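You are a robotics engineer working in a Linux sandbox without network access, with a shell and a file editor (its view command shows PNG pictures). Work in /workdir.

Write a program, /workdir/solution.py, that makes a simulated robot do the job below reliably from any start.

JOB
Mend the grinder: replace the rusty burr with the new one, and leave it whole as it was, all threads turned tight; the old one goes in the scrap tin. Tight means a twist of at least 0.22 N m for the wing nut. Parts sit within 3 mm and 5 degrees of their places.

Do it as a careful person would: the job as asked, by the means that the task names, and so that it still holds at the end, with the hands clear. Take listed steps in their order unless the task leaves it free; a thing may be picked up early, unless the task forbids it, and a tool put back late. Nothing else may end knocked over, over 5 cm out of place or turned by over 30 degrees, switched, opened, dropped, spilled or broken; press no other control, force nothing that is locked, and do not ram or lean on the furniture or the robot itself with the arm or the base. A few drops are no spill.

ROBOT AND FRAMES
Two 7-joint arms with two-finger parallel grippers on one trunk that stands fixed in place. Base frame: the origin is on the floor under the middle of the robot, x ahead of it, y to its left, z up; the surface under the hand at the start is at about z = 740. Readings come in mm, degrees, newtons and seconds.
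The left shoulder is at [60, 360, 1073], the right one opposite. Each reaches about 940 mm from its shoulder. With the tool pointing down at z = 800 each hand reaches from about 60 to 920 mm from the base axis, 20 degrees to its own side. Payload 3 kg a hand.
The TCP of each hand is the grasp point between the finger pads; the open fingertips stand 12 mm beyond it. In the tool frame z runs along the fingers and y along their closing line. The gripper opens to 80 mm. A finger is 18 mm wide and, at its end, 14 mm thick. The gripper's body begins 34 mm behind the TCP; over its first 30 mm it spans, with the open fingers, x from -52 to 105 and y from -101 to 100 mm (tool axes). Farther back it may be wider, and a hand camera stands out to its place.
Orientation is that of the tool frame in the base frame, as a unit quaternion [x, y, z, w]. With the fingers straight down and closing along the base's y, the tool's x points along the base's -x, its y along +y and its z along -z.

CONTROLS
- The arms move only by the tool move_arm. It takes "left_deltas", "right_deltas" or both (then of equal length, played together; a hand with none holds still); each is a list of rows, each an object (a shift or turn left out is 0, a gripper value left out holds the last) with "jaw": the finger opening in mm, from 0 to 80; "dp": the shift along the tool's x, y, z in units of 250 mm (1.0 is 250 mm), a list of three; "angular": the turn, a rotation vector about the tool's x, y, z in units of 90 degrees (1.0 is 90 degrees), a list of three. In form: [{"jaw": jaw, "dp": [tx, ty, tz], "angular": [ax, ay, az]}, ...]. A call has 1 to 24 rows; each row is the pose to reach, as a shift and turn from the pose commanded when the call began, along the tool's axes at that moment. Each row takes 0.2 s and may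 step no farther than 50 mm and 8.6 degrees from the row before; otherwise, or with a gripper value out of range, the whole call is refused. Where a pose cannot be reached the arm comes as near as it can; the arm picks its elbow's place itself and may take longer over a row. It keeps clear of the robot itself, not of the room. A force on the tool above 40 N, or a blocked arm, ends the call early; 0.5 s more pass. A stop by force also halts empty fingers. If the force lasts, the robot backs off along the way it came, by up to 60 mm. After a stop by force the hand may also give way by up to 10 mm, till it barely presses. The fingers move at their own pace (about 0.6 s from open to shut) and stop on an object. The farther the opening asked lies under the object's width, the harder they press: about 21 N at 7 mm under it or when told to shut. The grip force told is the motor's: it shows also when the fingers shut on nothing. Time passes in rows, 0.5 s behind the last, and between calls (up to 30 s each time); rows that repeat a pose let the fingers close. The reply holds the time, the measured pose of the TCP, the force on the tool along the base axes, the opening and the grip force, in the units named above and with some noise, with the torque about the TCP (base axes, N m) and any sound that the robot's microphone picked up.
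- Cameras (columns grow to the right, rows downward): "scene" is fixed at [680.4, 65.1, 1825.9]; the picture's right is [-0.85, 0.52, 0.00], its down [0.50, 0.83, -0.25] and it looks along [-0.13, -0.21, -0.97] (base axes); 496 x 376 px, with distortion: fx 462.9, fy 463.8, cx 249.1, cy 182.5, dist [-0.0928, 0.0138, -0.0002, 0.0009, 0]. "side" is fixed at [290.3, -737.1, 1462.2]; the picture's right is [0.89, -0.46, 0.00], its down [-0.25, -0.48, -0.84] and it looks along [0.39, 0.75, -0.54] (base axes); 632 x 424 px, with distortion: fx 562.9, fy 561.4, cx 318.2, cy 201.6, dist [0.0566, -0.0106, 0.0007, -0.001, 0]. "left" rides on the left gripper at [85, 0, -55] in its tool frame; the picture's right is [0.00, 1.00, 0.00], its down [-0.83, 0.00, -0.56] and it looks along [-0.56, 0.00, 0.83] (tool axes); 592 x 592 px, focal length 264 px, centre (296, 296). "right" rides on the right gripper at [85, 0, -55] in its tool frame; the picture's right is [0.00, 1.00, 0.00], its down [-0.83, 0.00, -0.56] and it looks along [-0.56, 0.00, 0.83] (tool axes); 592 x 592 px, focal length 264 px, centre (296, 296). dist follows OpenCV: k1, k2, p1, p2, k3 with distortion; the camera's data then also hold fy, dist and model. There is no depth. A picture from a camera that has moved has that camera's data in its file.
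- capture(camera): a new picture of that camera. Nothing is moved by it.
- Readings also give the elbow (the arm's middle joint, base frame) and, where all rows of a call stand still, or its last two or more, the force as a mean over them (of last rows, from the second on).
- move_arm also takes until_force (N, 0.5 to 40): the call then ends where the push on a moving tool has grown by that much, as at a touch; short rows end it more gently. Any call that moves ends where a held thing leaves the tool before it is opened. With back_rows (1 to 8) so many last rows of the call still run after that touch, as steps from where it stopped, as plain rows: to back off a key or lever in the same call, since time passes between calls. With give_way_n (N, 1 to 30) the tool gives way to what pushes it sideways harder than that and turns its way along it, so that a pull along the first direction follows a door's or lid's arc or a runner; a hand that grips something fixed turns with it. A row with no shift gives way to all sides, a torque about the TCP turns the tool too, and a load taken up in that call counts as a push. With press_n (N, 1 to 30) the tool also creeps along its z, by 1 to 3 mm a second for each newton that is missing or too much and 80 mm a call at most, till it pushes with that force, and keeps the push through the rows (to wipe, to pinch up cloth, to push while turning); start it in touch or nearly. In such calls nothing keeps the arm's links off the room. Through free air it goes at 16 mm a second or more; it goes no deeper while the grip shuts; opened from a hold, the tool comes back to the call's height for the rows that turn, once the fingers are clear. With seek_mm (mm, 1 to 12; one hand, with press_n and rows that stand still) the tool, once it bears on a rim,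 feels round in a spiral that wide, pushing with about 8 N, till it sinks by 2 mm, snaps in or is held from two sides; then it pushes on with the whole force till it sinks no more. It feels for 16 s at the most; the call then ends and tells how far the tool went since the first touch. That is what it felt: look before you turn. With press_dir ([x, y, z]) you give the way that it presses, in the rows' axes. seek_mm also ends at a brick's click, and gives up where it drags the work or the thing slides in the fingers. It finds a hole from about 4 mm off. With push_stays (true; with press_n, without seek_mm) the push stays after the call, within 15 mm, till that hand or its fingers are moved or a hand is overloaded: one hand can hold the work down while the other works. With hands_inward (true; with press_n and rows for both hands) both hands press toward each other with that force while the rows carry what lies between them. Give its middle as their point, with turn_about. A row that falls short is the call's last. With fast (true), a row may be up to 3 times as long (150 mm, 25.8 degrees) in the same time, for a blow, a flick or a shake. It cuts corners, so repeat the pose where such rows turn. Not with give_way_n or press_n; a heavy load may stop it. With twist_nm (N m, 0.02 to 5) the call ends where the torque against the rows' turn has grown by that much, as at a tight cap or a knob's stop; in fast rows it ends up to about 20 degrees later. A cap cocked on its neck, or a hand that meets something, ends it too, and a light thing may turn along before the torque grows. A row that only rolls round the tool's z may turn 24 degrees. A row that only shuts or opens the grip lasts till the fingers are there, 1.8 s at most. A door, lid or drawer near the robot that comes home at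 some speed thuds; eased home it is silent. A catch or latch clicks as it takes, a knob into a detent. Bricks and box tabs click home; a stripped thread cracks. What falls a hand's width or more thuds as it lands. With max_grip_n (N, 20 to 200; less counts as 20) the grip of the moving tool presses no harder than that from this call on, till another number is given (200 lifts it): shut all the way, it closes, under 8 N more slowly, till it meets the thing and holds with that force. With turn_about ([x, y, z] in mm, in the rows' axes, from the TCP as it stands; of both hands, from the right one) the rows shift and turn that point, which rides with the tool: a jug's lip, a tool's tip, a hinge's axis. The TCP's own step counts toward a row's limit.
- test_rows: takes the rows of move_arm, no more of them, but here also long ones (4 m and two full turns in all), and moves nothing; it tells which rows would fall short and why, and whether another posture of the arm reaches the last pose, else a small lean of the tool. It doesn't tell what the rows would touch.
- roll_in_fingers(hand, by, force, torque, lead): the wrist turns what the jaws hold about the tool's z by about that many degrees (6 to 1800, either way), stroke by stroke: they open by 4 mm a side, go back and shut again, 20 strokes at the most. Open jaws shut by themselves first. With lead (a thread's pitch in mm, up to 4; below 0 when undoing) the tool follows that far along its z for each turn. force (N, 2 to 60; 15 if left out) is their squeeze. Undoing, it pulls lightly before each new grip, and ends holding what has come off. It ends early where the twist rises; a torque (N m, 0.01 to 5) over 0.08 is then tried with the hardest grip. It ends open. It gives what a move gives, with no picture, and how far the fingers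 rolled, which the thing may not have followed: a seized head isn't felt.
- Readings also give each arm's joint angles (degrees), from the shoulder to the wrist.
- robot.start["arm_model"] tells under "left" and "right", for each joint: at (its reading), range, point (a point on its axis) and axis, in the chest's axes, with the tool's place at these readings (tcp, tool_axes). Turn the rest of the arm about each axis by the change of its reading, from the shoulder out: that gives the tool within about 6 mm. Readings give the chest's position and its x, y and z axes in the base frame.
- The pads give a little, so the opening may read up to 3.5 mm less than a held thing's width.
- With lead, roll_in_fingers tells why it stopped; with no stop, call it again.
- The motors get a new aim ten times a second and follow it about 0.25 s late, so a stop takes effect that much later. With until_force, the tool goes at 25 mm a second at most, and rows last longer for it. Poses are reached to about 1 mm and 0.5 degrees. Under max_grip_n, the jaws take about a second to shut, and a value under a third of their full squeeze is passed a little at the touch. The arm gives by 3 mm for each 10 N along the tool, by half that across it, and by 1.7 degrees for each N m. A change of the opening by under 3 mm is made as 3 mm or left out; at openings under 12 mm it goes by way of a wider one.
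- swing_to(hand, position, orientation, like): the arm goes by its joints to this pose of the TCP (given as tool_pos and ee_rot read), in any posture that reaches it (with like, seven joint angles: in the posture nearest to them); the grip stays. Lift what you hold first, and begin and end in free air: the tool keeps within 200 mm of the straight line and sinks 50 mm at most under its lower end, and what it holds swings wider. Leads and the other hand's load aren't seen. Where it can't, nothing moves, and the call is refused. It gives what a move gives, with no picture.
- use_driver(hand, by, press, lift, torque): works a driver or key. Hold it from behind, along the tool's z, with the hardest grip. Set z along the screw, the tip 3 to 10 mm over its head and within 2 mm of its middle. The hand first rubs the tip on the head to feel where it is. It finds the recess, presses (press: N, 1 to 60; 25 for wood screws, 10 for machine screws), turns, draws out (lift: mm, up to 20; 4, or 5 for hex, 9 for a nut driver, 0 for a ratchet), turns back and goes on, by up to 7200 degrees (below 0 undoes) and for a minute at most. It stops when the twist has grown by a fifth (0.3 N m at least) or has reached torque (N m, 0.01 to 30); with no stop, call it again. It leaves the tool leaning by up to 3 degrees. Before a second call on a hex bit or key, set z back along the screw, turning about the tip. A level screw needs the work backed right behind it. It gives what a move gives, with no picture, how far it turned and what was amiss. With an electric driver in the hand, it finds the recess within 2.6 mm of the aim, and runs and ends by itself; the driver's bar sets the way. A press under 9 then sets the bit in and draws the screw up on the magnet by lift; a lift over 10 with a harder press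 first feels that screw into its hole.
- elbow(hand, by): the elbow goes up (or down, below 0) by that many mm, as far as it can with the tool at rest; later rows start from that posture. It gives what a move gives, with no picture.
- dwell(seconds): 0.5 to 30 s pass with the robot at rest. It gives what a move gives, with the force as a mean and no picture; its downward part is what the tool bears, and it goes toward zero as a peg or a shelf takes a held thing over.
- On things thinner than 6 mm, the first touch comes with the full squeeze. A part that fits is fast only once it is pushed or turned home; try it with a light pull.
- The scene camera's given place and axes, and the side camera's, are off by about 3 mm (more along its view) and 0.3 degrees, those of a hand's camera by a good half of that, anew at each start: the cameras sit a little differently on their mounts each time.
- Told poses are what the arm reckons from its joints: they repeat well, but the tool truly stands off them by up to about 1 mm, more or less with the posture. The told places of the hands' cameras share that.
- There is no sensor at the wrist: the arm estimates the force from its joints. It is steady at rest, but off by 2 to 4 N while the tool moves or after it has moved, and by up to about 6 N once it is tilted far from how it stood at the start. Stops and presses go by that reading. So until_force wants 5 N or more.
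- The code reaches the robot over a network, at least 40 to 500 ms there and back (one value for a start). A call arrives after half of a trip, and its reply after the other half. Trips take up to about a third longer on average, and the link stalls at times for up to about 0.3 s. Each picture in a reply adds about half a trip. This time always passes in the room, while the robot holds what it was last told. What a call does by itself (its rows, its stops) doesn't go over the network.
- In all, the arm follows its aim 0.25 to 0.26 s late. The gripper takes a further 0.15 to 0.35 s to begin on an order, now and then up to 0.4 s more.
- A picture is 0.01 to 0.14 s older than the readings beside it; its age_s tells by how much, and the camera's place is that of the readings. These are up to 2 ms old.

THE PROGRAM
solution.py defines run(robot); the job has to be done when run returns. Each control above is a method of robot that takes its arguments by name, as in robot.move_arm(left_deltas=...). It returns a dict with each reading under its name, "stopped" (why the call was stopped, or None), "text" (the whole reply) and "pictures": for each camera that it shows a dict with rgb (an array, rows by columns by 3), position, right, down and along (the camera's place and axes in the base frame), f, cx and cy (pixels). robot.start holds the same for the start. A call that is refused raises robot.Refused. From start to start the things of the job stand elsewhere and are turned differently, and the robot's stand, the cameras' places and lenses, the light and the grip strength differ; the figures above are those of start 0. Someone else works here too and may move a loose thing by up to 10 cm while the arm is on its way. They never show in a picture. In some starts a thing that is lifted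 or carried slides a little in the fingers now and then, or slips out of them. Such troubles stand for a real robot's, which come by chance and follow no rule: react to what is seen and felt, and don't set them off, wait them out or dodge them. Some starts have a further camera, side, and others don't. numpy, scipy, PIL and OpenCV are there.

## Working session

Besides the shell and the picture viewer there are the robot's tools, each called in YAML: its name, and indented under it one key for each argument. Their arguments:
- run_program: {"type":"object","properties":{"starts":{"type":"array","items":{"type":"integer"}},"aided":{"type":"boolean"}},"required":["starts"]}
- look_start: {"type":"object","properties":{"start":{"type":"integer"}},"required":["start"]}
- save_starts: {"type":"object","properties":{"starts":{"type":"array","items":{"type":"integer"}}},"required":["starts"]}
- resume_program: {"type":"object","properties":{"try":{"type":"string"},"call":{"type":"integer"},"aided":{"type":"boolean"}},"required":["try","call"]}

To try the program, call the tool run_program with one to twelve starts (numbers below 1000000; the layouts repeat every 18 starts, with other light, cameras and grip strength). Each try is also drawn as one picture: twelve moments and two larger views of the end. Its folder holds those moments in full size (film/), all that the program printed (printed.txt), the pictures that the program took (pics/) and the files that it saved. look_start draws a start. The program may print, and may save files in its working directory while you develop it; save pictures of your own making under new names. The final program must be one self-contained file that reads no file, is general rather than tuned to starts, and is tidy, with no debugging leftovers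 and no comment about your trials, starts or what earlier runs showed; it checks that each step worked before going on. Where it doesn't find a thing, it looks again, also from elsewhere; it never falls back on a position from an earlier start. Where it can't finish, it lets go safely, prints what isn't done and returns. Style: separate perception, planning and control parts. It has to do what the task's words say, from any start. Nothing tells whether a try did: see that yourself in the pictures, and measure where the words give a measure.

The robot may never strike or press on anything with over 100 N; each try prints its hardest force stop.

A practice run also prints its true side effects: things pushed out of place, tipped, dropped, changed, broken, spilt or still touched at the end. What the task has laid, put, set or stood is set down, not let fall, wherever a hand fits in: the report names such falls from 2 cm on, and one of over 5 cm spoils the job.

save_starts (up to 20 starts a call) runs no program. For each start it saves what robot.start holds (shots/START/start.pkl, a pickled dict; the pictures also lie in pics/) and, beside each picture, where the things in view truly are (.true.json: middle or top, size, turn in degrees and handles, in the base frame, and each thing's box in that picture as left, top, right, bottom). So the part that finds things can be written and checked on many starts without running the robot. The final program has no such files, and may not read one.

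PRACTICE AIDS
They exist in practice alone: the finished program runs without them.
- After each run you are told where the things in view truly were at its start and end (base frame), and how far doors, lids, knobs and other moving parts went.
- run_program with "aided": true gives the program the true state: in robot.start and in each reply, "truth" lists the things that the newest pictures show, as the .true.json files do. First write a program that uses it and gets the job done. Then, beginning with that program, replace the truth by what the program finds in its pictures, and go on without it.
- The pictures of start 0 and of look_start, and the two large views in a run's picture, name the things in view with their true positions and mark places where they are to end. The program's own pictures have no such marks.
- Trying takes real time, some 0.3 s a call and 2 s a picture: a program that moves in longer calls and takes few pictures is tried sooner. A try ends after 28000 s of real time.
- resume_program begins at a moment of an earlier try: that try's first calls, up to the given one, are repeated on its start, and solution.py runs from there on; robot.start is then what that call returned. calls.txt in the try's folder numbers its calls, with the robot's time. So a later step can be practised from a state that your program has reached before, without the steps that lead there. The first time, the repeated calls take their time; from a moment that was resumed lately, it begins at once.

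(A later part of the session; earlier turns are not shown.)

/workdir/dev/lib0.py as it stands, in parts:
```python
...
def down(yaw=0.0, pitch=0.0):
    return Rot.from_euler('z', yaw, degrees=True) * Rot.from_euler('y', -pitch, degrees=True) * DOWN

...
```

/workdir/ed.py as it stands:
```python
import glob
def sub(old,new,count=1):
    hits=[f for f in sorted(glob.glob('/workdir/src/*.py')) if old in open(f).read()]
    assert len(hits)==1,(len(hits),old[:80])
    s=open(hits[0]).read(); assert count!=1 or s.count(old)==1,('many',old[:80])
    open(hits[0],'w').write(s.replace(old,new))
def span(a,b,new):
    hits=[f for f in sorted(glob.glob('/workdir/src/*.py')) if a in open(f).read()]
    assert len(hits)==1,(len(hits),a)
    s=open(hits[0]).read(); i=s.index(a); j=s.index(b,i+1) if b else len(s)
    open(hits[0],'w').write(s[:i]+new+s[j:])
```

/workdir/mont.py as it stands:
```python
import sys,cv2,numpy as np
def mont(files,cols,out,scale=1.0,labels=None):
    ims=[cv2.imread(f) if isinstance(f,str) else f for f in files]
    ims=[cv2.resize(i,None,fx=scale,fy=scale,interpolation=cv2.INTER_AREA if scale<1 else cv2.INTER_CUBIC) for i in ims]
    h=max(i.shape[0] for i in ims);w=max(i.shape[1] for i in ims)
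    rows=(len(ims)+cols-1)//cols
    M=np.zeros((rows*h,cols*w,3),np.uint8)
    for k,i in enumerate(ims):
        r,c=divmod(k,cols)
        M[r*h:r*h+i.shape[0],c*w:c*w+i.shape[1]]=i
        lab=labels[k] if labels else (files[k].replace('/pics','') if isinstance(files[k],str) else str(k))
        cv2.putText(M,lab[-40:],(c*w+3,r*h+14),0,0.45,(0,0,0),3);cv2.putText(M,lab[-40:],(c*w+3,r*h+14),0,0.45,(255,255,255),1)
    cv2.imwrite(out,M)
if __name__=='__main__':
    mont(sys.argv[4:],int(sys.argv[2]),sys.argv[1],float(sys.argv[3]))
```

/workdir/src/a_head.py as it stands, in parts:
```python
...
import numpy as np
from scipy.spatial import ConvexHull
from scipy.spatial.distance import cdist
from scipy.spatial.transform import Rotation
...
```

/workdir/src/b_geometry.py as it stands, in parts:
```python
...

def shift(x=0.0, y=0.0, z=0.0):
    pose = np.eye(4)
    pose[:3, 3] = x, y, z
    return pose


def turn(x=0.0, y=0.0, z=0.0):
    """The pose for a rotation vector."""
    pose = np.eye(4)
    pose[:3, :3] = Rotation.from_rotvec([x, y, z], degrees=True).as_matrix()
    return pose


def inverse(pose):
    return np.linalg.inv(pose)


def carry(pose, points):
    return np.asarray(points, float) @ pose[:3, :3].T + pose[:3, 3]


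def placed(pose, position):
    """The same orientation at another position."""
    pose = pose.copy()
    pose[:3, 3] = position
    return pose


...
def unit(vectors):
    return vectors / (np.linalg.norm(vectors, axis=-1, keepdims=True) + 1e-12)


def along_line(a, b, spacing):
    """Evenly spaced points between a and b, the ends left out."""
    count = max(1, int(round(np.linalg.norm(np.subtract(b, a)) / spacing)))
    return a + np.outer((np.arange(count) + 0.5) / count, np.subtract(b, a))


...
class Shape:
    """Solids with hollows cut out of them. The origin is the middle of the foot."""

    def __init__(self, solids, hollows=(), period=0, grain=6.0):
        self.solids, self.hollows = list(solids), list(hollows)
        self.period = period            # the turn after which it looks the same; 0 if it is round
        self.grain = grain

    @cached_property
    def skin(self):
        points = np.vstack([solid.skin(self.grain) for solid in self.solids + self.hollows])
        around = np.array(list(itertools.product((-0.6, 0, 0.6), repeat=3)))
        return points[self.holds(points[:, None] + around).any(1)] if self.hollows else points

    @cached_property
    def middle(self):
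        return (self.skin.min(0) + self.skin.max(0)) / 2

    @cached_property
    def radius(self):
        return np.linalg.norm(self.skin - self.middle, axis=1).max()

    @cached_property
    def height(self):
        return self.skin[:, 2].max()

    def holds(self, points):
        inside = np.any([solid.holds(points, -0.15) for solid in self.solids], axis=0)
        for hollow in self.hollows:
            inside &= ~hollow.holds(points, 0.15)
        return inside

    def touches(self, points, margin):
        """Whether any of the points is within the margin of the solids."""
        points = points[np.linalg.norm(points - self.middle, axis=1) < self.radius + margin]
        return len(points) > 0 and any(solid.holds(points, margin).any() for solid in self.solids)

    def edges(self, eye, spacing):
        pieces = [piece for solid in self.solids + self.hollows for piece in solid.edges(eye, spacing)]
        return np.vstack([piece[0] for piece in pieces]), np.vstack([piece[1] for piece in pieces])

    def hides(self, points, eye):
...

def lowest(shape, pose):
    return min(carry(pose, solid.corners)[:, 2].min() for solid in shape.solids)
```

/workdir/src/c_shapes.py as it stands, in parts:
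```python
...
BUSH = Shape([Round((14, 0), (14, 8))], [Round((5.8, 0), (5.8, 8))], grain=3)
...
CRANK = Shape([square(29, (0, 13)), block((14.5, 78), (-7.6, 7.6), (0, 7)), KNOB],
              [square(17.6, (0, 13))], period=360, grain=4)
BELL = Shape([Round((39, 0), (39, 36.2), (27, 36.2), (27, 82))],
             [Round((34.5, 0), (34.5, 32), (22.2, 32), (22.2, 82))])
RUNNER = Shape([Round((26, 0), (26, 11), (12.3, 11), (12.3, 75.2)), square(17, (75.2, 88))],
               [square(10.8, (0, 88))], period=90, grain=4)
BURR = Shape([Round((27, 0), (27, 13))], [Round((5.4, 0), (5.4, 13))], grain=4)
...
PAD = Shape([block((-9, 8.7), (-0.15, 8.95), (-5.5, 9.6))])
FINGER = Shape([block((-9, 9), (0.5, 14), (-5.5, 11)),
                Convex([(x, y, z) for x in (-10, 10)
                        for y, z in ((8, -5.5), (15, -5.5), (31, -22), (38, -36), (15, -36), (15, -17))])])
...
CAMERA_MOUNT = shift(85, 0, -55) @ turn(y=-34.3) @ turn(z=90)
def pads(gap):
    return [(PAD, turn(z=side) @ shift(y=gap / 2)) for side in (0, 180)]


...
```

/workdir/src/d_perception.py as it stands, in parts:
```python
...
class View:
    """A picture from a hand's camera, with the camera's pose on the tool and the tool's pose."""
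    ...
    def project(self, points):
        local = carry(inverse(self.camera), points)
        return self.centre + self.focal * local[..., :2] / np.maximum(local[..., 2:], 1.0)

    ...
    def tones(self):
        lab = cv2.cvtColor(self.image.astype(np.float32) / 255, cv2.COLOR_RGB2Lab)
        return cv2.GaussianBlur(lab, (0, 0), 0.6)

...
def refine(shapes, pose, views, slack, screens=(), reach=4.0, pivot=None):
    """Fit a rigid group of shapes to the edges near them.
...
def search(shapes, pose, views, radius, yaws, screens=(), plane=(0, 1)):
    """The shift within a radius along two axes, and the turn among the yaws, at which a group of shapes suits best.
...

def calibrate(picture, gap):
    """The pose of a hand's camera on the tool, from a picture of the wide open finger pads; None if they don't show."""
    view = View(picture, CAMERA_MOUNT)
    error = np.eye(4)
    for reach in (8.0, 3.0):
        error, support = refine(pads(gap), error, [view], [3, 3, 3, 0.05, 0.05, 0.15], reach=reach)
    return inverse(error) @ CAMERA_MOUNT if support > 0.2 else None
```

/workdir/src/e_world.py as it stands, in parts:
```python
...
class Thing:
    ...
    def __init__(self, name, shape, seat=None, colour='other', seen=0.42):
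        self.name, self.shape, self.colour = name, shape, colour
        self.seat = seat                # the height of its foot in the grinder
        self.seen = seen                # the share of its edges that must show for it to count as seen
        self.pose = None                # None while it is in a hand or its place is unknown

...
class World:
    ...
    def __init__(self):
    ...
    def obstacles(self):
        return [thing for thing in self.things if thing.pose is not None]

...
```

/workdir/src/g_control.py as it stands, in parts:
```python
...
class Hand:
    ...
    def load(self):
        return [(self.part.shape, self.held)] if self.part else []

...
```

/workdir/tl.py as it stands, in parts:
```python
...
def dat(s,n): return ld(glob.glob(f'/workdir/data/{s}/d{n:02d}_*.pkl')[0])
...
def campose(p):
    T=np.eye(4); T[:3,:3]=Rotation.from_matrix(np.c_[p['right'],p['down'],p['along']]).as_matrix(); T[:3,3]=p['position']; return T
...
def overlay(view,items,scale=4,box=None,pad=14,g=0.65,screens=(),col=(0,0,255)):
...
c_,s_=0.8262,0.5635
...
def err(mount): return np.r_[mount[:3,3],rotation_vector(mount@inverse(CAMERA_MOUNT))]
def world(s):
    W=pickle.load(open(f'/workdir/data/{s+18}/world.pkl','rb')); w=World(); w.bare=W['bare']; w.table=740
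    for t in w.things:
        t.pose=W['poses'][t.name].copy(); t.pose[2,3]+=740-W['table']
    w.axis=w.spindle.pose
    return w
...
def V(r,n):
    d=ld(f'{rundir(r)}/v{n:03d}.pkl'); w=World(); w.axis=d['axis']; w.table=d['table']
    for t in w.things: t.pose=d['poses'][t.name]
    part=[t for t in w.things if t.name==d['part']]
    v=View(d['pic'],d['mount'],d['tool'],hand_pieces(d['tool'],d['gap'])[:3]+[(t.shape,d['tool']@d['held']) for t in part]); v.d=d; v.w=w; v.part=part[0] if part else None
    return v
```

View /workdir/v/a.png

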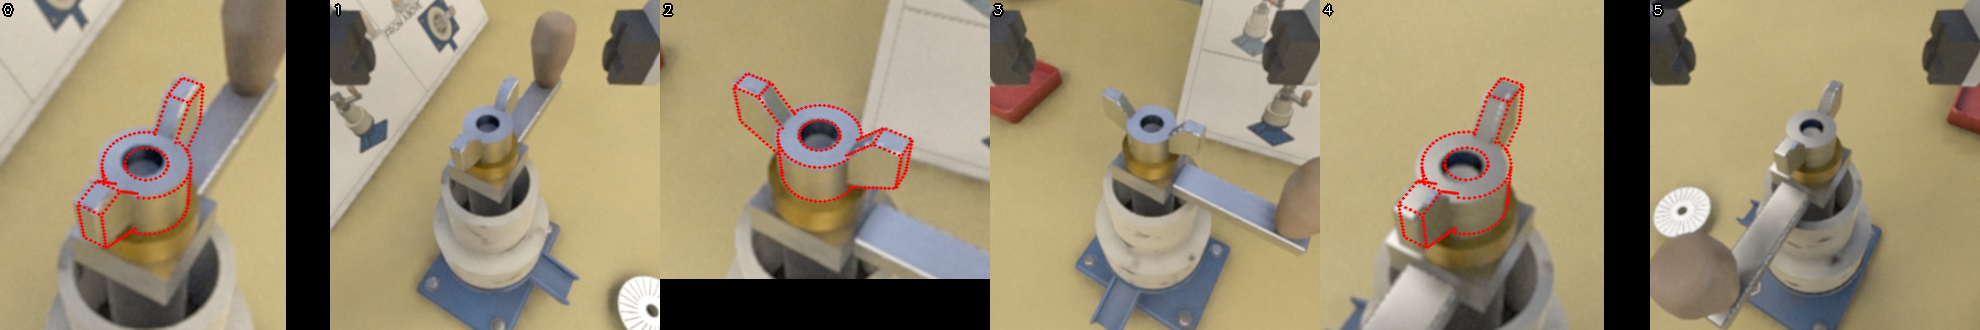

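```bash
cd /workdir; python3 - <<'E'
from tl import *
ims=[]
for s in range(2,10):
    v=V(f'016_start{s}',1)
    e=np.eye(4); vv=View(v.picture,CAMERA_MOUNT)
    for reach in (8.,3.): e,sup=refine(pads(v.d['gap']),e,[vv],[3,3,3,.05,.05,.15],reach=reach)
    C=campose(v.picture); told=inverse(v.tool)@C
    print(s,err(v.mount),'%.2f'%sup,v.d['gap'],'told',err(told), v.picture['f'],v.picture['cx'])
    if s in (5,6):
        for n in (1,4):
            v=V(f'016_start{s}',n); t=View(v.picture,v.mount)
            for p in pads(v.d['gap']): ims.append(overlay(t,[p],240,pad=12,g=0.5))
mont(ims,8,'v/a.png')
E
```

```text
2 [ 83.64  -0.25 -54.15  -0.02  -0.01   0.1 ] 0.43 80.0 told [ 84.8   -0.53 -54.9   -0.03   0.02  -0.  ] 263.6 296.0
3 [ 84.42  -0.66 -53.19  -0.02  -0.01   0.09] 0.37 80.0 told [ 84.8   -0.2  -54.9    0.12   0.08   0.08] 263.6 296.0
4 [ 83.8    0.64 -57.03  -0.    -0.01   0.01] 0.34 80.0 told [ 85.6   -0.3  -54.9    0.08   0.08   0.06] 263.6 296.0
5 [ 84.81  -1.68 -55.33  -0.    -0.01   0.02] 0.35 80.2 told [ 84.6    0.4  -55.1    0.08   0.06  -0.04] 263.6 296.0
6 [ 85.46  -0.88 -53.49  -0.01  -0.     0.1 ] 0.32 79.9 told [ 85.2    0.5  -55.1    0.03   0.04  -0.09] 263.6 296.0
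7 [ 86.1   -1.64 -55.12  -0.02  -0.01   0.13] 0.40 80.0 told [ 85.5    0.7  -54.9   -0.03   0.03  -0.09] 263.6 296.0
8 [ 83.26  -1.6  -52.98  -0.02  -0.     0.12] 0.35 79.9 told [ 84.21  -0.09 -54.83   0.15   0.12   0.03] 263.6 296.0
9 [ 83.88  -1.79 -53.34  -0.01  -0.01   0.09] 0.32 80.0 told [ 85.9   -0.3  -54.8   -0.04   0.05  -0.06] 263.6 296.0
```

View /workdir/v/a.png

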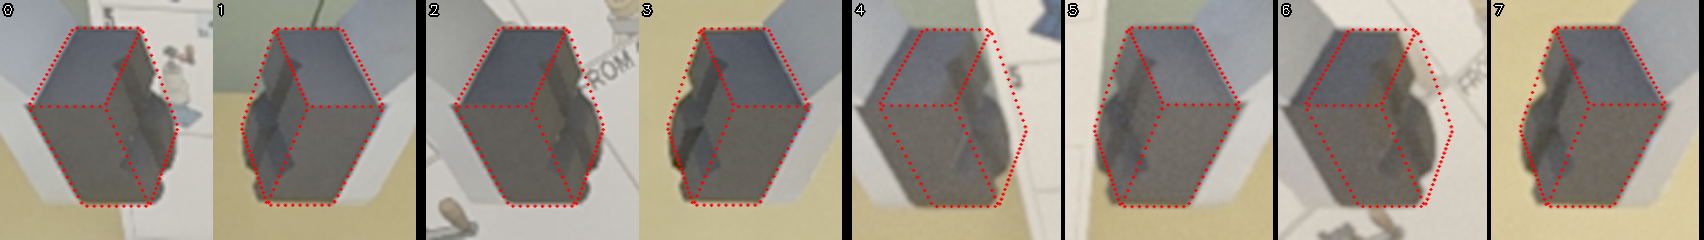

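```bash
cd /workdir; cat > t.py <<'E'
from tl import *
import time
pics=[(f'r{s}',V(f'016_start{s}',1).picture,V(f'016_start{s}',1).d['gap']) for s in range(2,10)]+[(s,dat(s,1)['pic'],dat(s,1)['gap']) for s in range(18,36)]
for s,p,gap in pics:
    vv=View(p,CAMERA_MOUNT); res=[]; t=time.time()
    for y,z in itertools.product((-2.5,0,2.5),(-3,0,3)):
        e=shift(0,y,z)
        for reach in (7.,3.): e,sup=refine(pads(gap),e,[vv],[3,3,3,.05,.05,.15],reach=reach)
        res.append((round(sup,2),*(inverse(e)@CAMERA_MOUNT)[:3,3].round(1)))
    old=calibrate(p,gap)[:3,3]
    res.sort(reverse=True); b=np.array(res[0]); n=sum(np.abs(np.array(r)-b)[1:].max()<0.4 for r in res)
    o=[r for r in res if np.abs(np.array(r)-b)[1:].max()>=0.4]
    print(s,b,n,'next',np.array(o[0]) if o else '', 'OLD BAD' if np.abs(old-b[1:]).max()>0.4 else '','%.1f'%(time.time()-t))
E
python3 t.py
```

```text
r2 [  0.45  83.7   -0.2  -54.2 ] 8 next [  0.34  88.2    2.1  -57.1 ]  0.7
r3 [  0.37  84.5   -0.6  -53.2 ] 4 next [  0.34  84.     0.2  -52.7 ]  0.5
r4 [  0.35  83.8    0.9  -57.  ] 3 next [  0.34  83.8    0.5  -57.  ]  0.5
r5 [  0.35  84.8   -1.7  -55.3 ] 6 next [  0.29  88.1   -0.   -57.4 ]  0.5
r6 [  0.34  83.3   -2.1  -52.2 ] 3 next [  0.32  85.6   -0.8  -53.6 ] OLD BAD 0.5
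r7 [  0.41  86.1   -1.6  -55.1 ] 6 next [  0.31  89.3   -0.1  -57.2 ]  0.5
r8 [  0.39  83.1   -1.7  -53.1 ] 5 next [  0.31  84.1   -1.2  -52.9 ]  0.5
r9 [  0.32  83.9   -1.8  -53.3 ] 5 next [  0.27  89.9    1.9  -57.7 ]  0.5
18 [  0.39  86.1   -2.2  -55.9 ] 5 next [  0.31  89.8   -0.3  -57.9 ]  0.5
19 [  0.31  84.5   -1.9  -54.3 ] 5 next [  0.28  87.6   -0.3  -56.2 ]  0.5
20 [  0.4  84.   -0.8 -55.9] 6 next [  0.36  85.9    0.   -57.1 ]  0.5
21 [  0.35  86.9   -0.1  -55.9 ] 7 next [  0.26  82.7    2.2  -53.1 ]  0.4
22 [  0.38  84.    -1.2  -53.  ] 1 next [  0.37  82.8   -1.9  -52.3 ] OLD BAD 0.3
23 [  0.41  86.7   -1.6  -55.8 ] 6 next [  0.26  83.     1.6  -52.4 ]  0.3
24 [  0.3  84.5   0.9 -56.3] 8 next [  0.21  87.    -1.4  -54.4 ]  0.3
25 [  0.35  85.3   -0.7  -57.  ] 7 next [  0.24  84.2    0.3  -56.1 ]  0.3
26 [  0.36  85.    -2.1  -53.4 ] 4 next [  0.33  84.4   -2.2  -54.8 ]  0.3
27 [  0.33  86.1    0.3  -56.1 ] 1 next [  0.32  86.6    0.7  -55.2 ] OLD BAD 0.4
28 [  0.29  85.8    0.8  -57.6 ] 6 next [  0.21  81.6   -1.8  -54.7 ]  0.5
29 [  0.31  88.2    0.4  -55.5 ] 1 next [  0.3  85.7  -0.9 -53.9] OLD BAD 0.5
30 [  0.31  86.2    1.7  -57.7 ] 5 next [  0.21  82.1   -1.   -54.8 ]  0.5
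31 [  0.39  85.3   -0.1  -56.8 ] 7 next [  0.27  84.6   -0.7  -54.4 ]  0.5
32 [  0.36  84.5    1.5  -52.9 ] 7 next [  0.32  83.9    1.   -53.8 ]  0.5
33 [  0.38  83.9   -0.6  -54.  ] 7 next [  0.24  86.5    0.9  -52.9 ]  0.5
34 [  0.36  86.2    0.2  -57.1 ] 7 next [  0.25  82.    -2.4  -54.3 ]  0.5
35 [  0.4  86.7   1.3 -56.7] 7 next [  0.26  82.5   -1.   -54.2 ]  0.5
```

```bash
cd /workdir; python3 - <<'E'
from tl import *
ims=[]
for r,n in (('016_start5',4),('016_start7',5),('016_start2',5)):
    v=V(r,n); t=View(v.picture,v.mount)
    ims.append(overlay(t,pads(v.d['gap'])[:1]+[(FINGER,pads(v.d['gap'])[0][1])],2.2,box=(330,270,592,592),g=0.6))
mont(ims,3,'v/a.png')
E
```

```text
(no output)
```

View /workdir/v/a.png

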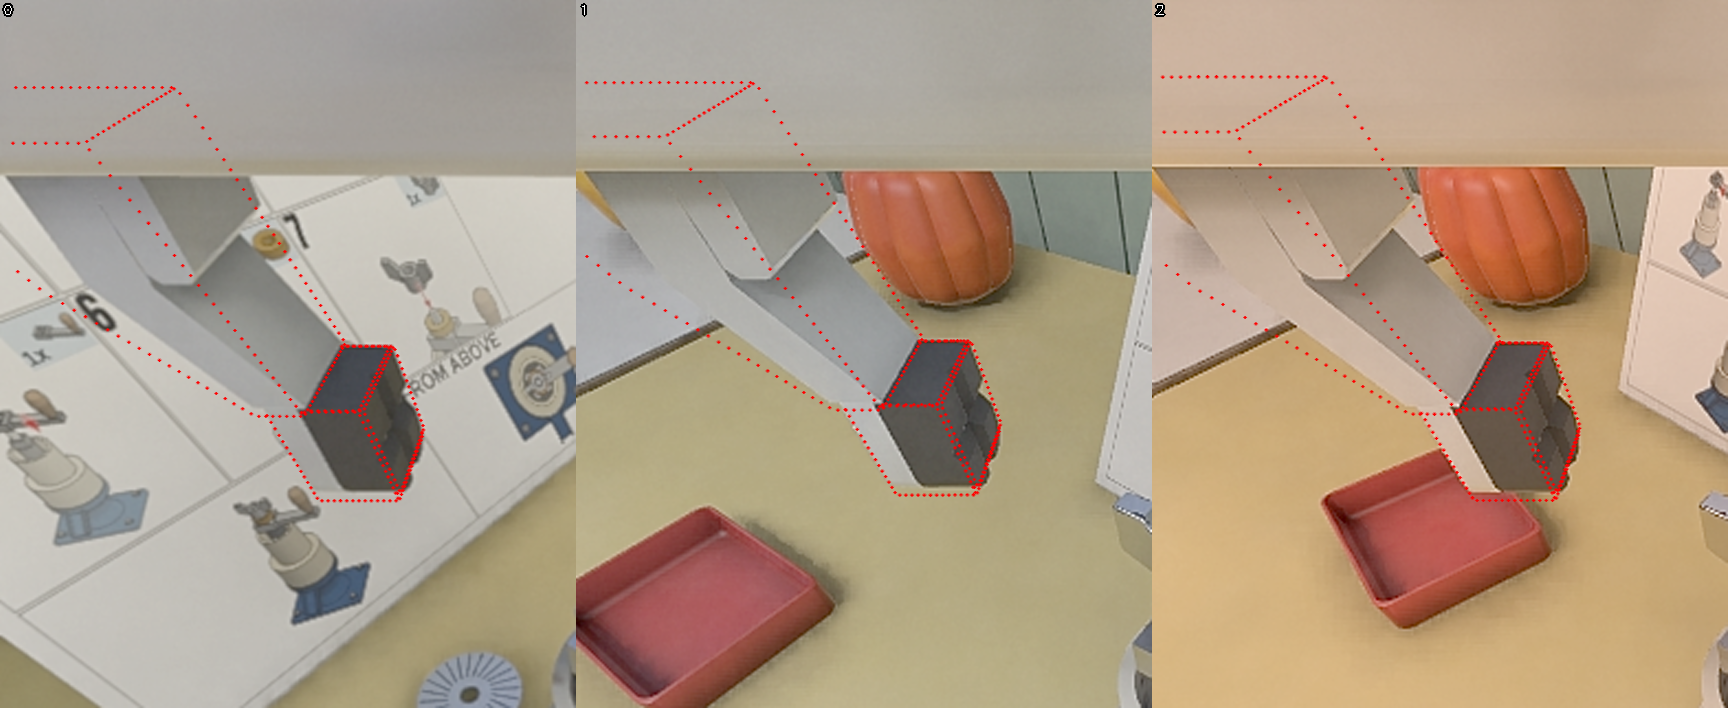

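```bash
cd /workdir; cat > t.py <<'E'
from tl import *
import time
sol=PAD.solids[0]; print(len(sol.creases))
sol.creases=[c for c in sol.creases if c[:,1].max()>1 and not (c[:,0].min()>0 and c[:,2].max()<0 and np.ptp(c[:,1])>1)]
print(len(sol.creases))
pics=[(f'r{s}',V(f'016_start{s}',1).picture,V(f'016_start{s}',1).d['gap']) for s in range(2,10)]+[(s,dat(s,1)['pic'],dat(s,1)['gap']) for s in range(18,36)]
for s,p,gap in pics:
    vv=View(p,CAMERA_MOUNT); res=[]; t=time.time()
    for y,z in itertools.product((-2.5,0,2.5),(-3,0,3)):
        e=shift(0,y,z)
        for reach in (7.,3.): e,sup=refine(pads(gap),e,[vv],[3,3,3,.05,.05,.15],reach=reach)
        res.append((round(sup,2),*(inverse(e)@CAMERA_MOUNT)[:3,3].round(1)))
    res.sort(reverse=True); b=np.array(res[0]); n=sum(np.abs(np.array(r)-b)[1:].max()<0.4 for r in res)
    o=[r for r in res if np.abs(np.array(r)-b)[1:].max()>=0.4]
    print(s,b,n,'next',np.array(o[0]) if o else '')
E
python3 t.py
```

```text
12
7
r2 [  0.63  84.1   -0.3  -54.5 ] 9 next 
r3 [  0.59  85.1   -0.6  -53.5 ] 6 next [  0.55  83.8   -0.8  -53.6 ]
r4 [  0.5  84.7   0.6 -57.4] 5 next [  0.37  86.6   -1.3  -55.4 ]
r5 [  0.49  91.4    2.8  -60.6 ] 1 next [  0.43  85.4   -1.7  -55.7 ]
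r6 [  0.48  90.     2.4  -57.1 ] 2 next [  0.45  83.5   -2.1  -52.4 ]
r7 [  0.7  86.6  -1.7 -55.4] 7 next [  0.47  82.7    1.3  -52.4 ]
r8 [  0.6  83.3  -1.7 -53.2] 5 next [  0.45  80.5    1.5  -50.3 ]
r9 [  0.5  90.5   2.7 -58.4] 1 next [  0.46  84.1   -1.9  -53.5 ]
18 [  0.62  86.5   -2.   -56.2 ] 5 next [  0.43  83.3    1.1  -53.3 ]
19 [  0.49  84.5   -2.2  -54.5 ] 5 next [  0.48  81.7    1.5  -51.4 ]
20 [  0.66  84.7   -0.9  -56.3 ] 8 next [  0.47  80.9    2.1  -53.2 ]
21 [  0.48  87.6   -0.   -56.2 ] 7 next [  0.43  83.8    2.8  -53.2 ]
22 [  0.58  83.5   -1.9  -52.6 ] 6 next [  0.57  89.4    2.6  -57.3 ]
23 [  0.63  87.5   -1.7  -56.2 ] 6 next [  0.46  83.2    1.5  -53.3 ]
24 [  0.47  84.9    0.9  -56.6 ] 8 next [  0.33  85.7   -0.6  -55.3 ]
25 [  0.58  86.    -0.8  -57.3 ] 8 next [  0.38  81.8    2.1  -54.3 ]
26 [  0.47  81.1    0.7  -51.2 ] 1 next [  0.46  85.    -2.1  -53.6 ]
27 [  0.56  87.     0.7  -55.5 ] 6 next [  0.44  83.7    3.8  -52.4 ]
28 [  0.45  85.9    0.6  -57.8 ] 7 next [  0.44  82.7   -2.6  -54.4 ]
29 [  0.47  81.6    1.8  -51.6 ] 1 next [  0.43  86.1   -1.   -54.2 ]
30 [  0.49  86.5    1.6  -58.  ] 7 next [  0.41  83.    -1.6  -54.6 ]
31 [  0.62  86.1   -0.2  -57.3 ] 8 next [  0.4  82.2   2.6 -54.2]
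32 [  0.54  85.1    1.5  -53.2 ] 7 next [  0.51  90.9   -3.2  -57.9 ]
33 [  0.67  84.4   -0.7  -54.3 ] 8 next [  0.32  83.6    3.9  -59.  ]
34 [  0.59  87.1    0.2  -57.5 ] 7 next [  0.43  83.1    3.   -54.4 ]
35 [  0.55  87.5    1.3  -57.2 ] 7 next [  0.42  83.2   -1.2  -54.5 ]
```

```bash
cd /workdir; python3 - <<'E'
from ed import *
span('def calibrate(picture, gap):',None,'''def calibrate(picture, gap):
    """The pose of a hand's camera on the tool, from a picture of the wide open, dark finger pads; None if they don't show."""
    view = View(picture, CAMERA_MOUNT)
    points = np.vstack([carry(pose, shape.skin) for shape, pose in pads(gap)])
    offsets = np.array(list(itertools.product(np.arange(-6, 6.1, 0.75), repeat=3)))
    lightness = cv2.remap(view.tones[..., 0], view.project(points + offsets[:, None]).astype(np.float32), None, cv2.INTER_LINEAR)
    error = shift(*offsets[lightness.mean(1).argmin()])
    for reach in (4.0, 3.0):
        error, support = refine(pads(gap), error, [view], [3, 3, 3, 0.05, 0.05, 0.15], reach=reach)
    return inverse(error) @ CAMERA_MOUNT if support > 0.2 else None
''')
E
cat > t.py <<'E'
from tl import *
import tl
L=[]
_r=refine
def rf(sh,e,*a,**k):
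    p,s=_r(sh,e,*a,**k); L.append((e[:3,3],p[:3,3],s)); return p,s
tl.refine=rf
pics=[(f'r{s}',V(f'016_start{s}',1).picture,V(f'016_start{s}',1).d['gap']) for s in range(2,10)]+[(s,dat(s,1)['pic'],dat(s,1)['gap']) for s in range(18,36)]
for s,p,gap in pics:
    m=calibrate(p,gap); print(s,m[:3,3].round(1),'%.2f'%L[-1][2],'coarse off',(L[-2][0]-L[-1][1]).round(1))
E
python3 t.py
```

```text
r2 [ 83.6  -0.2 -54.1] 0.44 coarse off [-2.1 -1.1  1.6]
r3 [ 84.4  -0.6 -53.2] 0.37 coarse off [-2.1 -0.   1. ]
r4 [ 83.8   0.6 -57. ] 0.34 coarse off [-2.  -0.1  1. ]
r5 [ 84.8  -1.7 -55.3] 0.35 coarse off [-2.4 -0.2  1.1]
r6 [ 83.3  -2.1 -52.2] 0.33 coarse off [-1.7  0.   0.5]
r7 [ 86.1  -1.7 -55.1] 0.41 coarse off [-2.7 -1.1  1.4]
r8 [ 83.3  -1.6 -53. ] 0.35 coarse off [-2.5 -1.   1.3]
r9 [ 83.9  -1.8 -53.3] 0.32 coarse off [3.4 0.3 0.9]
18 [ 86.2  -2.  -55.9] 0.37 coarse off [-3.3 -0.7  1.4]
19 [ 84.5  -2.  -54.4] 0.31 coarse off [-2.7 -0.5  1.4]
20 [ 84.   -0.8 -55.9] 0.40 coarse off [-3.3 -0.9  2.1]
21 [ 86.9  -0.1 -55.8] 0.34 coarse off [-2.7 -0.2  1.4]
22 [ 82.8  -1.8 -52.3] 0.37 coarse off [-3.7 -1.2  2. ]
23 [ 87.   -1.7 -56. ] 0.39 coarse off [-2.5 -0.1  1.3]
24 [ 84.4   0.8 -56.3] 0.30 coarse off [-2.1 -0.   0.9]
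25 [ 85.3  -0.8 -57. ] 0.34 coarse off [-2.7 -0.8  1.8]
26 [ 85.   -2.1 -53.4] 0.36 coarse off [-3.  -0.7  1.6]
27 [ 86.6   0.6 -55.2] 0.32 coarse off [ 3.1 -0.2  0.5]
28 [ 85.8   0.7 -57.6] 0.29 coarse off [-2.2 -0.8  1.2]
29 [ 85.8  -1.  -54. ] 0.30 coarse off [-2.2 -0.8  1. ]
30 [ 86.2   1.7 -57.7] 0.30 coarse off [-2.5 -0.6  1.1]
31 [ 85.3  -0.2 -56.8] 0.37 coarse off [-1.9 -0.3  1.1]
32 [ 84.5   1.5 -52.9] 0.36 coarse off [-2.  -0.2  0.6]
33 [ 83.9  -0.7 -54. ] 0.37 coarse off [-1.9 -0.   1. ]
34 [ 86.2   0.1 -57. ] 0.36 coarse off [-1.8  0.   0.9]
35 [ 86.9   1.4 -56.8] 0.38 coarse off [-2.6  0.   1.2]
```

```bash
cd /workdir; python3 - <<'E'
import re,glob,numpy as np
for f in sorted(glob.glob('runs/01[56]_start*/log.txt')):
    out=[]
    for l in open(f):
        m=re.search(r'HELD (.*?) \[(.*?)\] \[(.*?)\] \[(.*?)\]( err \[(.*?)\] tyaw (\S+) ttilt (\S+))?',l)
        if m:
            d=np.array(m[3].split(),float); r=np.array(m[4].split(),float); e=np.array(m[6].split(),float) if m[6] else np.zeros(3)
            if np.abs(d).max()>2 or np.abs(r).max()>3 or np.abs(e[:2]).max()>2: out.append(f'{l.split()[0]} {m[1]} [{m[2]}] d{d} r{r} e{e} tt{m[8]}')
    print(f,len(out)); print('\n'.join(out[:5]))
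E
python3 - <<'E'
import pickle,numpy as np
s=pickle.load(open('/workdir/shots/0/start.pkl','rb')); print(s['arm_model']['right']['range'], s['arm_model']['right']['axis'])
E
```

```text
runs/015_start0/log.txt 0

runs/015_start1/log.txt 2
c89 bush [0.49, 0.6] d[-0.2 -0.   0.8] r[ 0.2 -3.8  0.1] e[ 0.7 -0.  -1.3] tt3
c180 rusty burr [0.21, 0.64] d[ 5.  -0.   4.2] r[-0.3  5.8 -0.1] e[-1.2 -0.1  0.1] tt7
runs/016_start2/log.txt 0

runs/016_start3/log.txt 0

runs/016_start4/log.txt 11
c110 crank [0.49, 0.63] d[-0.3 -0.  -0. ] r[-0.3  5.4  0.2] e[ 0.7 -0.3  0.2] tt5
c332 runner [0.32, 0.62] d[1.3 0.  7.7] r[-0.1 -0.4 -0.3] e[ 0.1  1.2 -0.9] tt1
c334 runner [0.65, 0.65] d[ 1.2 -0.   7.7] r[-0.1 -0.4 -0.2] e[ 0.3  0.3 -0.5] tt1
c421 crank [0.33, 0.64] d[-0.2  0.1 -3.4] r[ 0.8 -0.5  0.4] e[-0.5 -0.9 -0.3] tt2
c424 crank [0.65, 0.64] d[-0.3  0.1 -3.4] r[ 1.  -0.5  0.4] e[-0.1 -0.9 -0.5] tt1
runs/016_start5/log.txt 3
c204 rusty burr [0.27, 0.68] d[ 0.4 -0.   2.3] r[0.2 0.2 0.2] e[0.1 0.  0.3] tt0
c357 crank [0.6, 0.61] d[-0.7 -0.   0.6] r[-0.2  3.4  0.1] e[-0.1  0.  -0.3] tt4
c360 crank [0.64, 0.64] d[-0.8 -0.   0.7] r[-0.3  3.7 -0.1] e[ 0.   0.3 -0.8] tt1
runs/016_start6/log.txt 0

runs/016_start7/log.txt 1
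c180 runner [0.44, 0.7] d[-0.5  0.   5. ] r[ 0.6 -0.1 -0. ] e[ 0.2  0.7 -0.9] tt1
runs/016_start8/log.txt 1
c89 bush [0.49, 0.6] d[-2.4  0.   1.5] r[ 0.1 -2.9 -0.2] e[-0.4  1.2 -1.4] tt1
runs/016_start9/log.txt 0

[[-164.0, 164.0], [-99.0, 99.0], [-164.0, 164.0], [6.0, 174.0], [-164.0, 164.0], [-33.0, 179.0], [-209.0, 119.0]] [[0.0, 0.0, 1.0], [0.0018, 1.0, 0.0], [-0.153, 0.0003, 0.9882], [0.0042, 1.0, 0.0004], [0.9853, -0.0041, -0.1709], [0.0042, 1.0, 0.0002], [0.0012, 0.0002, -1.0]]
```

```bash
cd /workdir; python3 - <<'E'
from tl import *
ims=[]
for s in (0,4,10,11):
    ims.append(cv2.imread(glob.glob(f'shots/{s}/pics/*scene.png')[0]))
for s in (0,4,10,11):
    w=world(s); b=np.dstack([w.bare*200]*3).astype(np.uint8)
    for t in w.obstacles():
        p=((carry(t.pose,t.shape.skin)[:,:2]-w.CORNER)/w.CELL).astype(int); ok=(p>=0).all(1)&(p<w.CELLS).all(1); b[p[ok,0],p[ok,1]]=(0,0,255)
    ims.append(cv2.resize(b[::-1,::-1],(496,376)))
mont(ims,4,'v/a.png')
E
```

```text
(no output)
```

View /workdir/v/a.png

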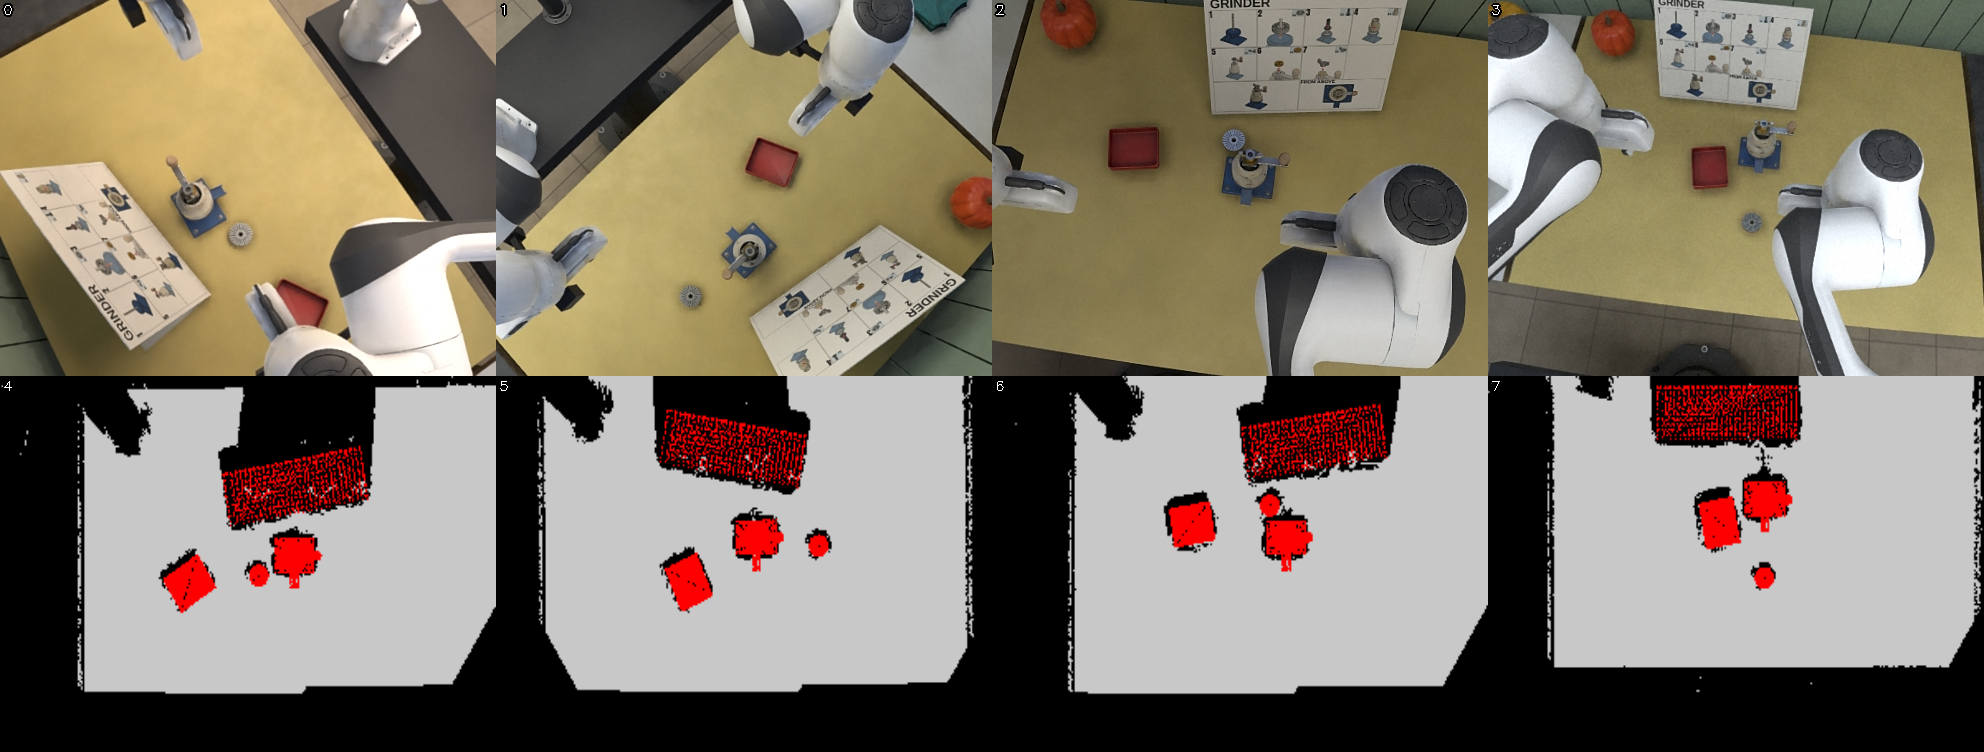

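```bash
cd /workdir; python3 - <<'E'
from ed import *
sub("from scipy.spatial import ConvexHull\n","from scipy.spatial import ConvexHull, cKDTree\n")
sub('''def along_line(a, b, spacing):''','''def angle_between(a, b):
    return np.degrees(np.arccos(np.clip((a * b).sum(-1), -1, 1)))


def along_line(a, b, spacing):''')
sub('''def shift(x=0.0, y=0.0, z=0.0):''','''DOWN = np.array([0.0, 0.0, -1.0])


def shift(x=0.0, y=0.0, z=0.0):''')
span('''    def __init__(self, solids, hollows=(), period=0, grain=6.0):''','''    @cached_property
    def skin(self):''','''    def __init__(self, solids, hollows=(), period=0, grain=6.0, lies=()):
        self.solids, self.hollows = list(solids), list(hollows)
        self.period = period            # the turn after which it looks the same; 0 if it is round
        self.grain = grain
        self.corners = np.vstack([solid.corners for solid in self.solids])
        # Its poses at rest on a level surface: upright, and tipped over by each rotation vector in lies.
        self.rests = [self.grounded(turn(*tipped), 0.0) for tipped in [(0, 0), *lies]]

    def lowest(self, pose):
        return (self.corners @ pose[2, :3]).min() + pose[2, 3]

    def grounded(self, pose, height):
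        """The pose, raised or lowered until the shape's lowest point is at the height."""
        return shift(z=height - self.lowest(pose)) @ pose

''')
sub('''    def holds(self, points):
        inside''','''    @cached_property
    def falls(self):
        """A lookup of directions that may point down, and the one that does so once the shape has toppled from each."""
        cells = np.array(list(itertools.product(*map(np.linspace, self.skin.min(0), self.skin.max(0), [31] * 3))))
        levers = self.corners[ConvexHull(self.corners).vertices] - cells[self.holds(cells)].mean(0)
        heights, angles = np.linspace(-1, 1, 4000), np.arange(4000) * np.pi * (3 - 5 ** 0.5)
        starts = downs = np.c_[np.sqrt(1 - heights ** 2) * np.cos(angles), np.sqrt(1 - heights ** 2) * np.sin(angles), heights]
        for step in np.geomspace(0.1, 0.002, 200):
            lever = levers[(downs @ levers.T).argmax(1)]
            downs = unit(downs - step * unit(lever - downs * (lever * downs).sum(1, keepdims=True)))
        return cKDTree(starts), downs

    def topple(self, downs):
        """The directions in the shape's frame that point down at rest, if it is let go with these pointing down."""
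        starts, ends = self.falls
        return ends[starts.query(downs)[1]]

    def toppled(self, pose, height):
        """The pose at rest on a surface at the height, if it is let go there in the given pose."""
        rest = carry(placed(pose, 0), self.topple(-pose[2, :3]))
        tipping = turn(*unit(np.cross(rest, DOWN)) * angle_between(rest, DOWN))
        middle = carry(pose, self.middle)
        return self.grounded(shift(*middle) @ tipping @ shift(*-middle) @ pose, height)

    def holds(self, points):
        inside''')
span('''



def lowest(shape, pose):''',None,'''

''')
E
python3 - <<'E'
import sys; sys.path.insert(0,'/workdir')
import os; os.chdir('/workdir')
from tl import *
import time
for n in 'NUT BUSH CRANK BELL RUNNER BURR'.split():
    s=globals()[n]; t=time.time(); tree,ends=s.falls; t=time.time()-t
    e=ends.copy(); 
    if s.period==0: e=np.c_[np.hypot(e[:,0],e[:,1]),0*e[:,0],e[:,2]]
    elif s.period==90: e=np.c_[np.sort(np.abs(e[:,:2]),1),e[:,2]]
    elif s.period==180: e[:,:2]=np.abs(e[:,:2])
    left=np.ones(len(e),bool); out=[]
    while left.sum()>20:
        c=e[left]; k=((c@c.T)>0.995).sum(1).argmax(); m=left&(e@c[k]>0.99); d=unit(e[m].mean(0)); left&=~m
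        rv=unit(np.cross(d,DOWN))*angle_between(d,DOWN)
        out.append(f'{m.mean():.2f} tilt {angle_between(d,DOWN):.0f} rv {rv[:2].round()}')
    print(n,'%.1fs'%t,'; '.join(out[:7]))
E
```

```text
NUT 0.2s 0.46 tilt 90 rv [-87.  23.]; 0.30 tilt 0 rv [-0.  0.]; 0.17 tilt 134 rv [-134.    0.]; 0.06 tilt 180 rv [-176.   38.]
BUSH 0.1s 0.36 tilt 180 rv [ -0. 180.]; 0.36 tilt 0 rv [0. 0.]; 0.28 tilt 90 rv [ 0. 90.]
CRANK 0.2s 0.33 tilt 85 rv [84.  9.]; 0.33 tilt 85 rv [-84.   9.]; 0.15 tilt 0 rv [-0. -0.]; 0.09 tilt 156 rv [  -0. -156.]; 0.02 tilt 87 rv [ 0. 87.]; 0.02 tilt 152 rv [ 104. -110.]; 0.02 tilt 152 rv [-105. -109.]
BELL 0.2s 0.78 tilt 105 rv [ -0. 105.]; 0.15 tilt 0 rv [0. 0.]; 0.07 tilt 180 rv [ -0. 180.]
RUNNER 0.2s 0.43 tilt 102 rv [-101.   14.]; 0.28 tilt 101 rv [-90.  46.]; 0.14 tilt 100 rv [-71.  71.]; 0.14 tilt 0 rv [-0.  0.]; 0.01 tilt 180 rv [-180.    4.]
BURR 0.1s 0.38 tilt 0 rv [0. 0.]; 0.38 tilt 180 rv [ -0. 180.]; 0.24 tilt 90 rv [ 0. 90.]
```

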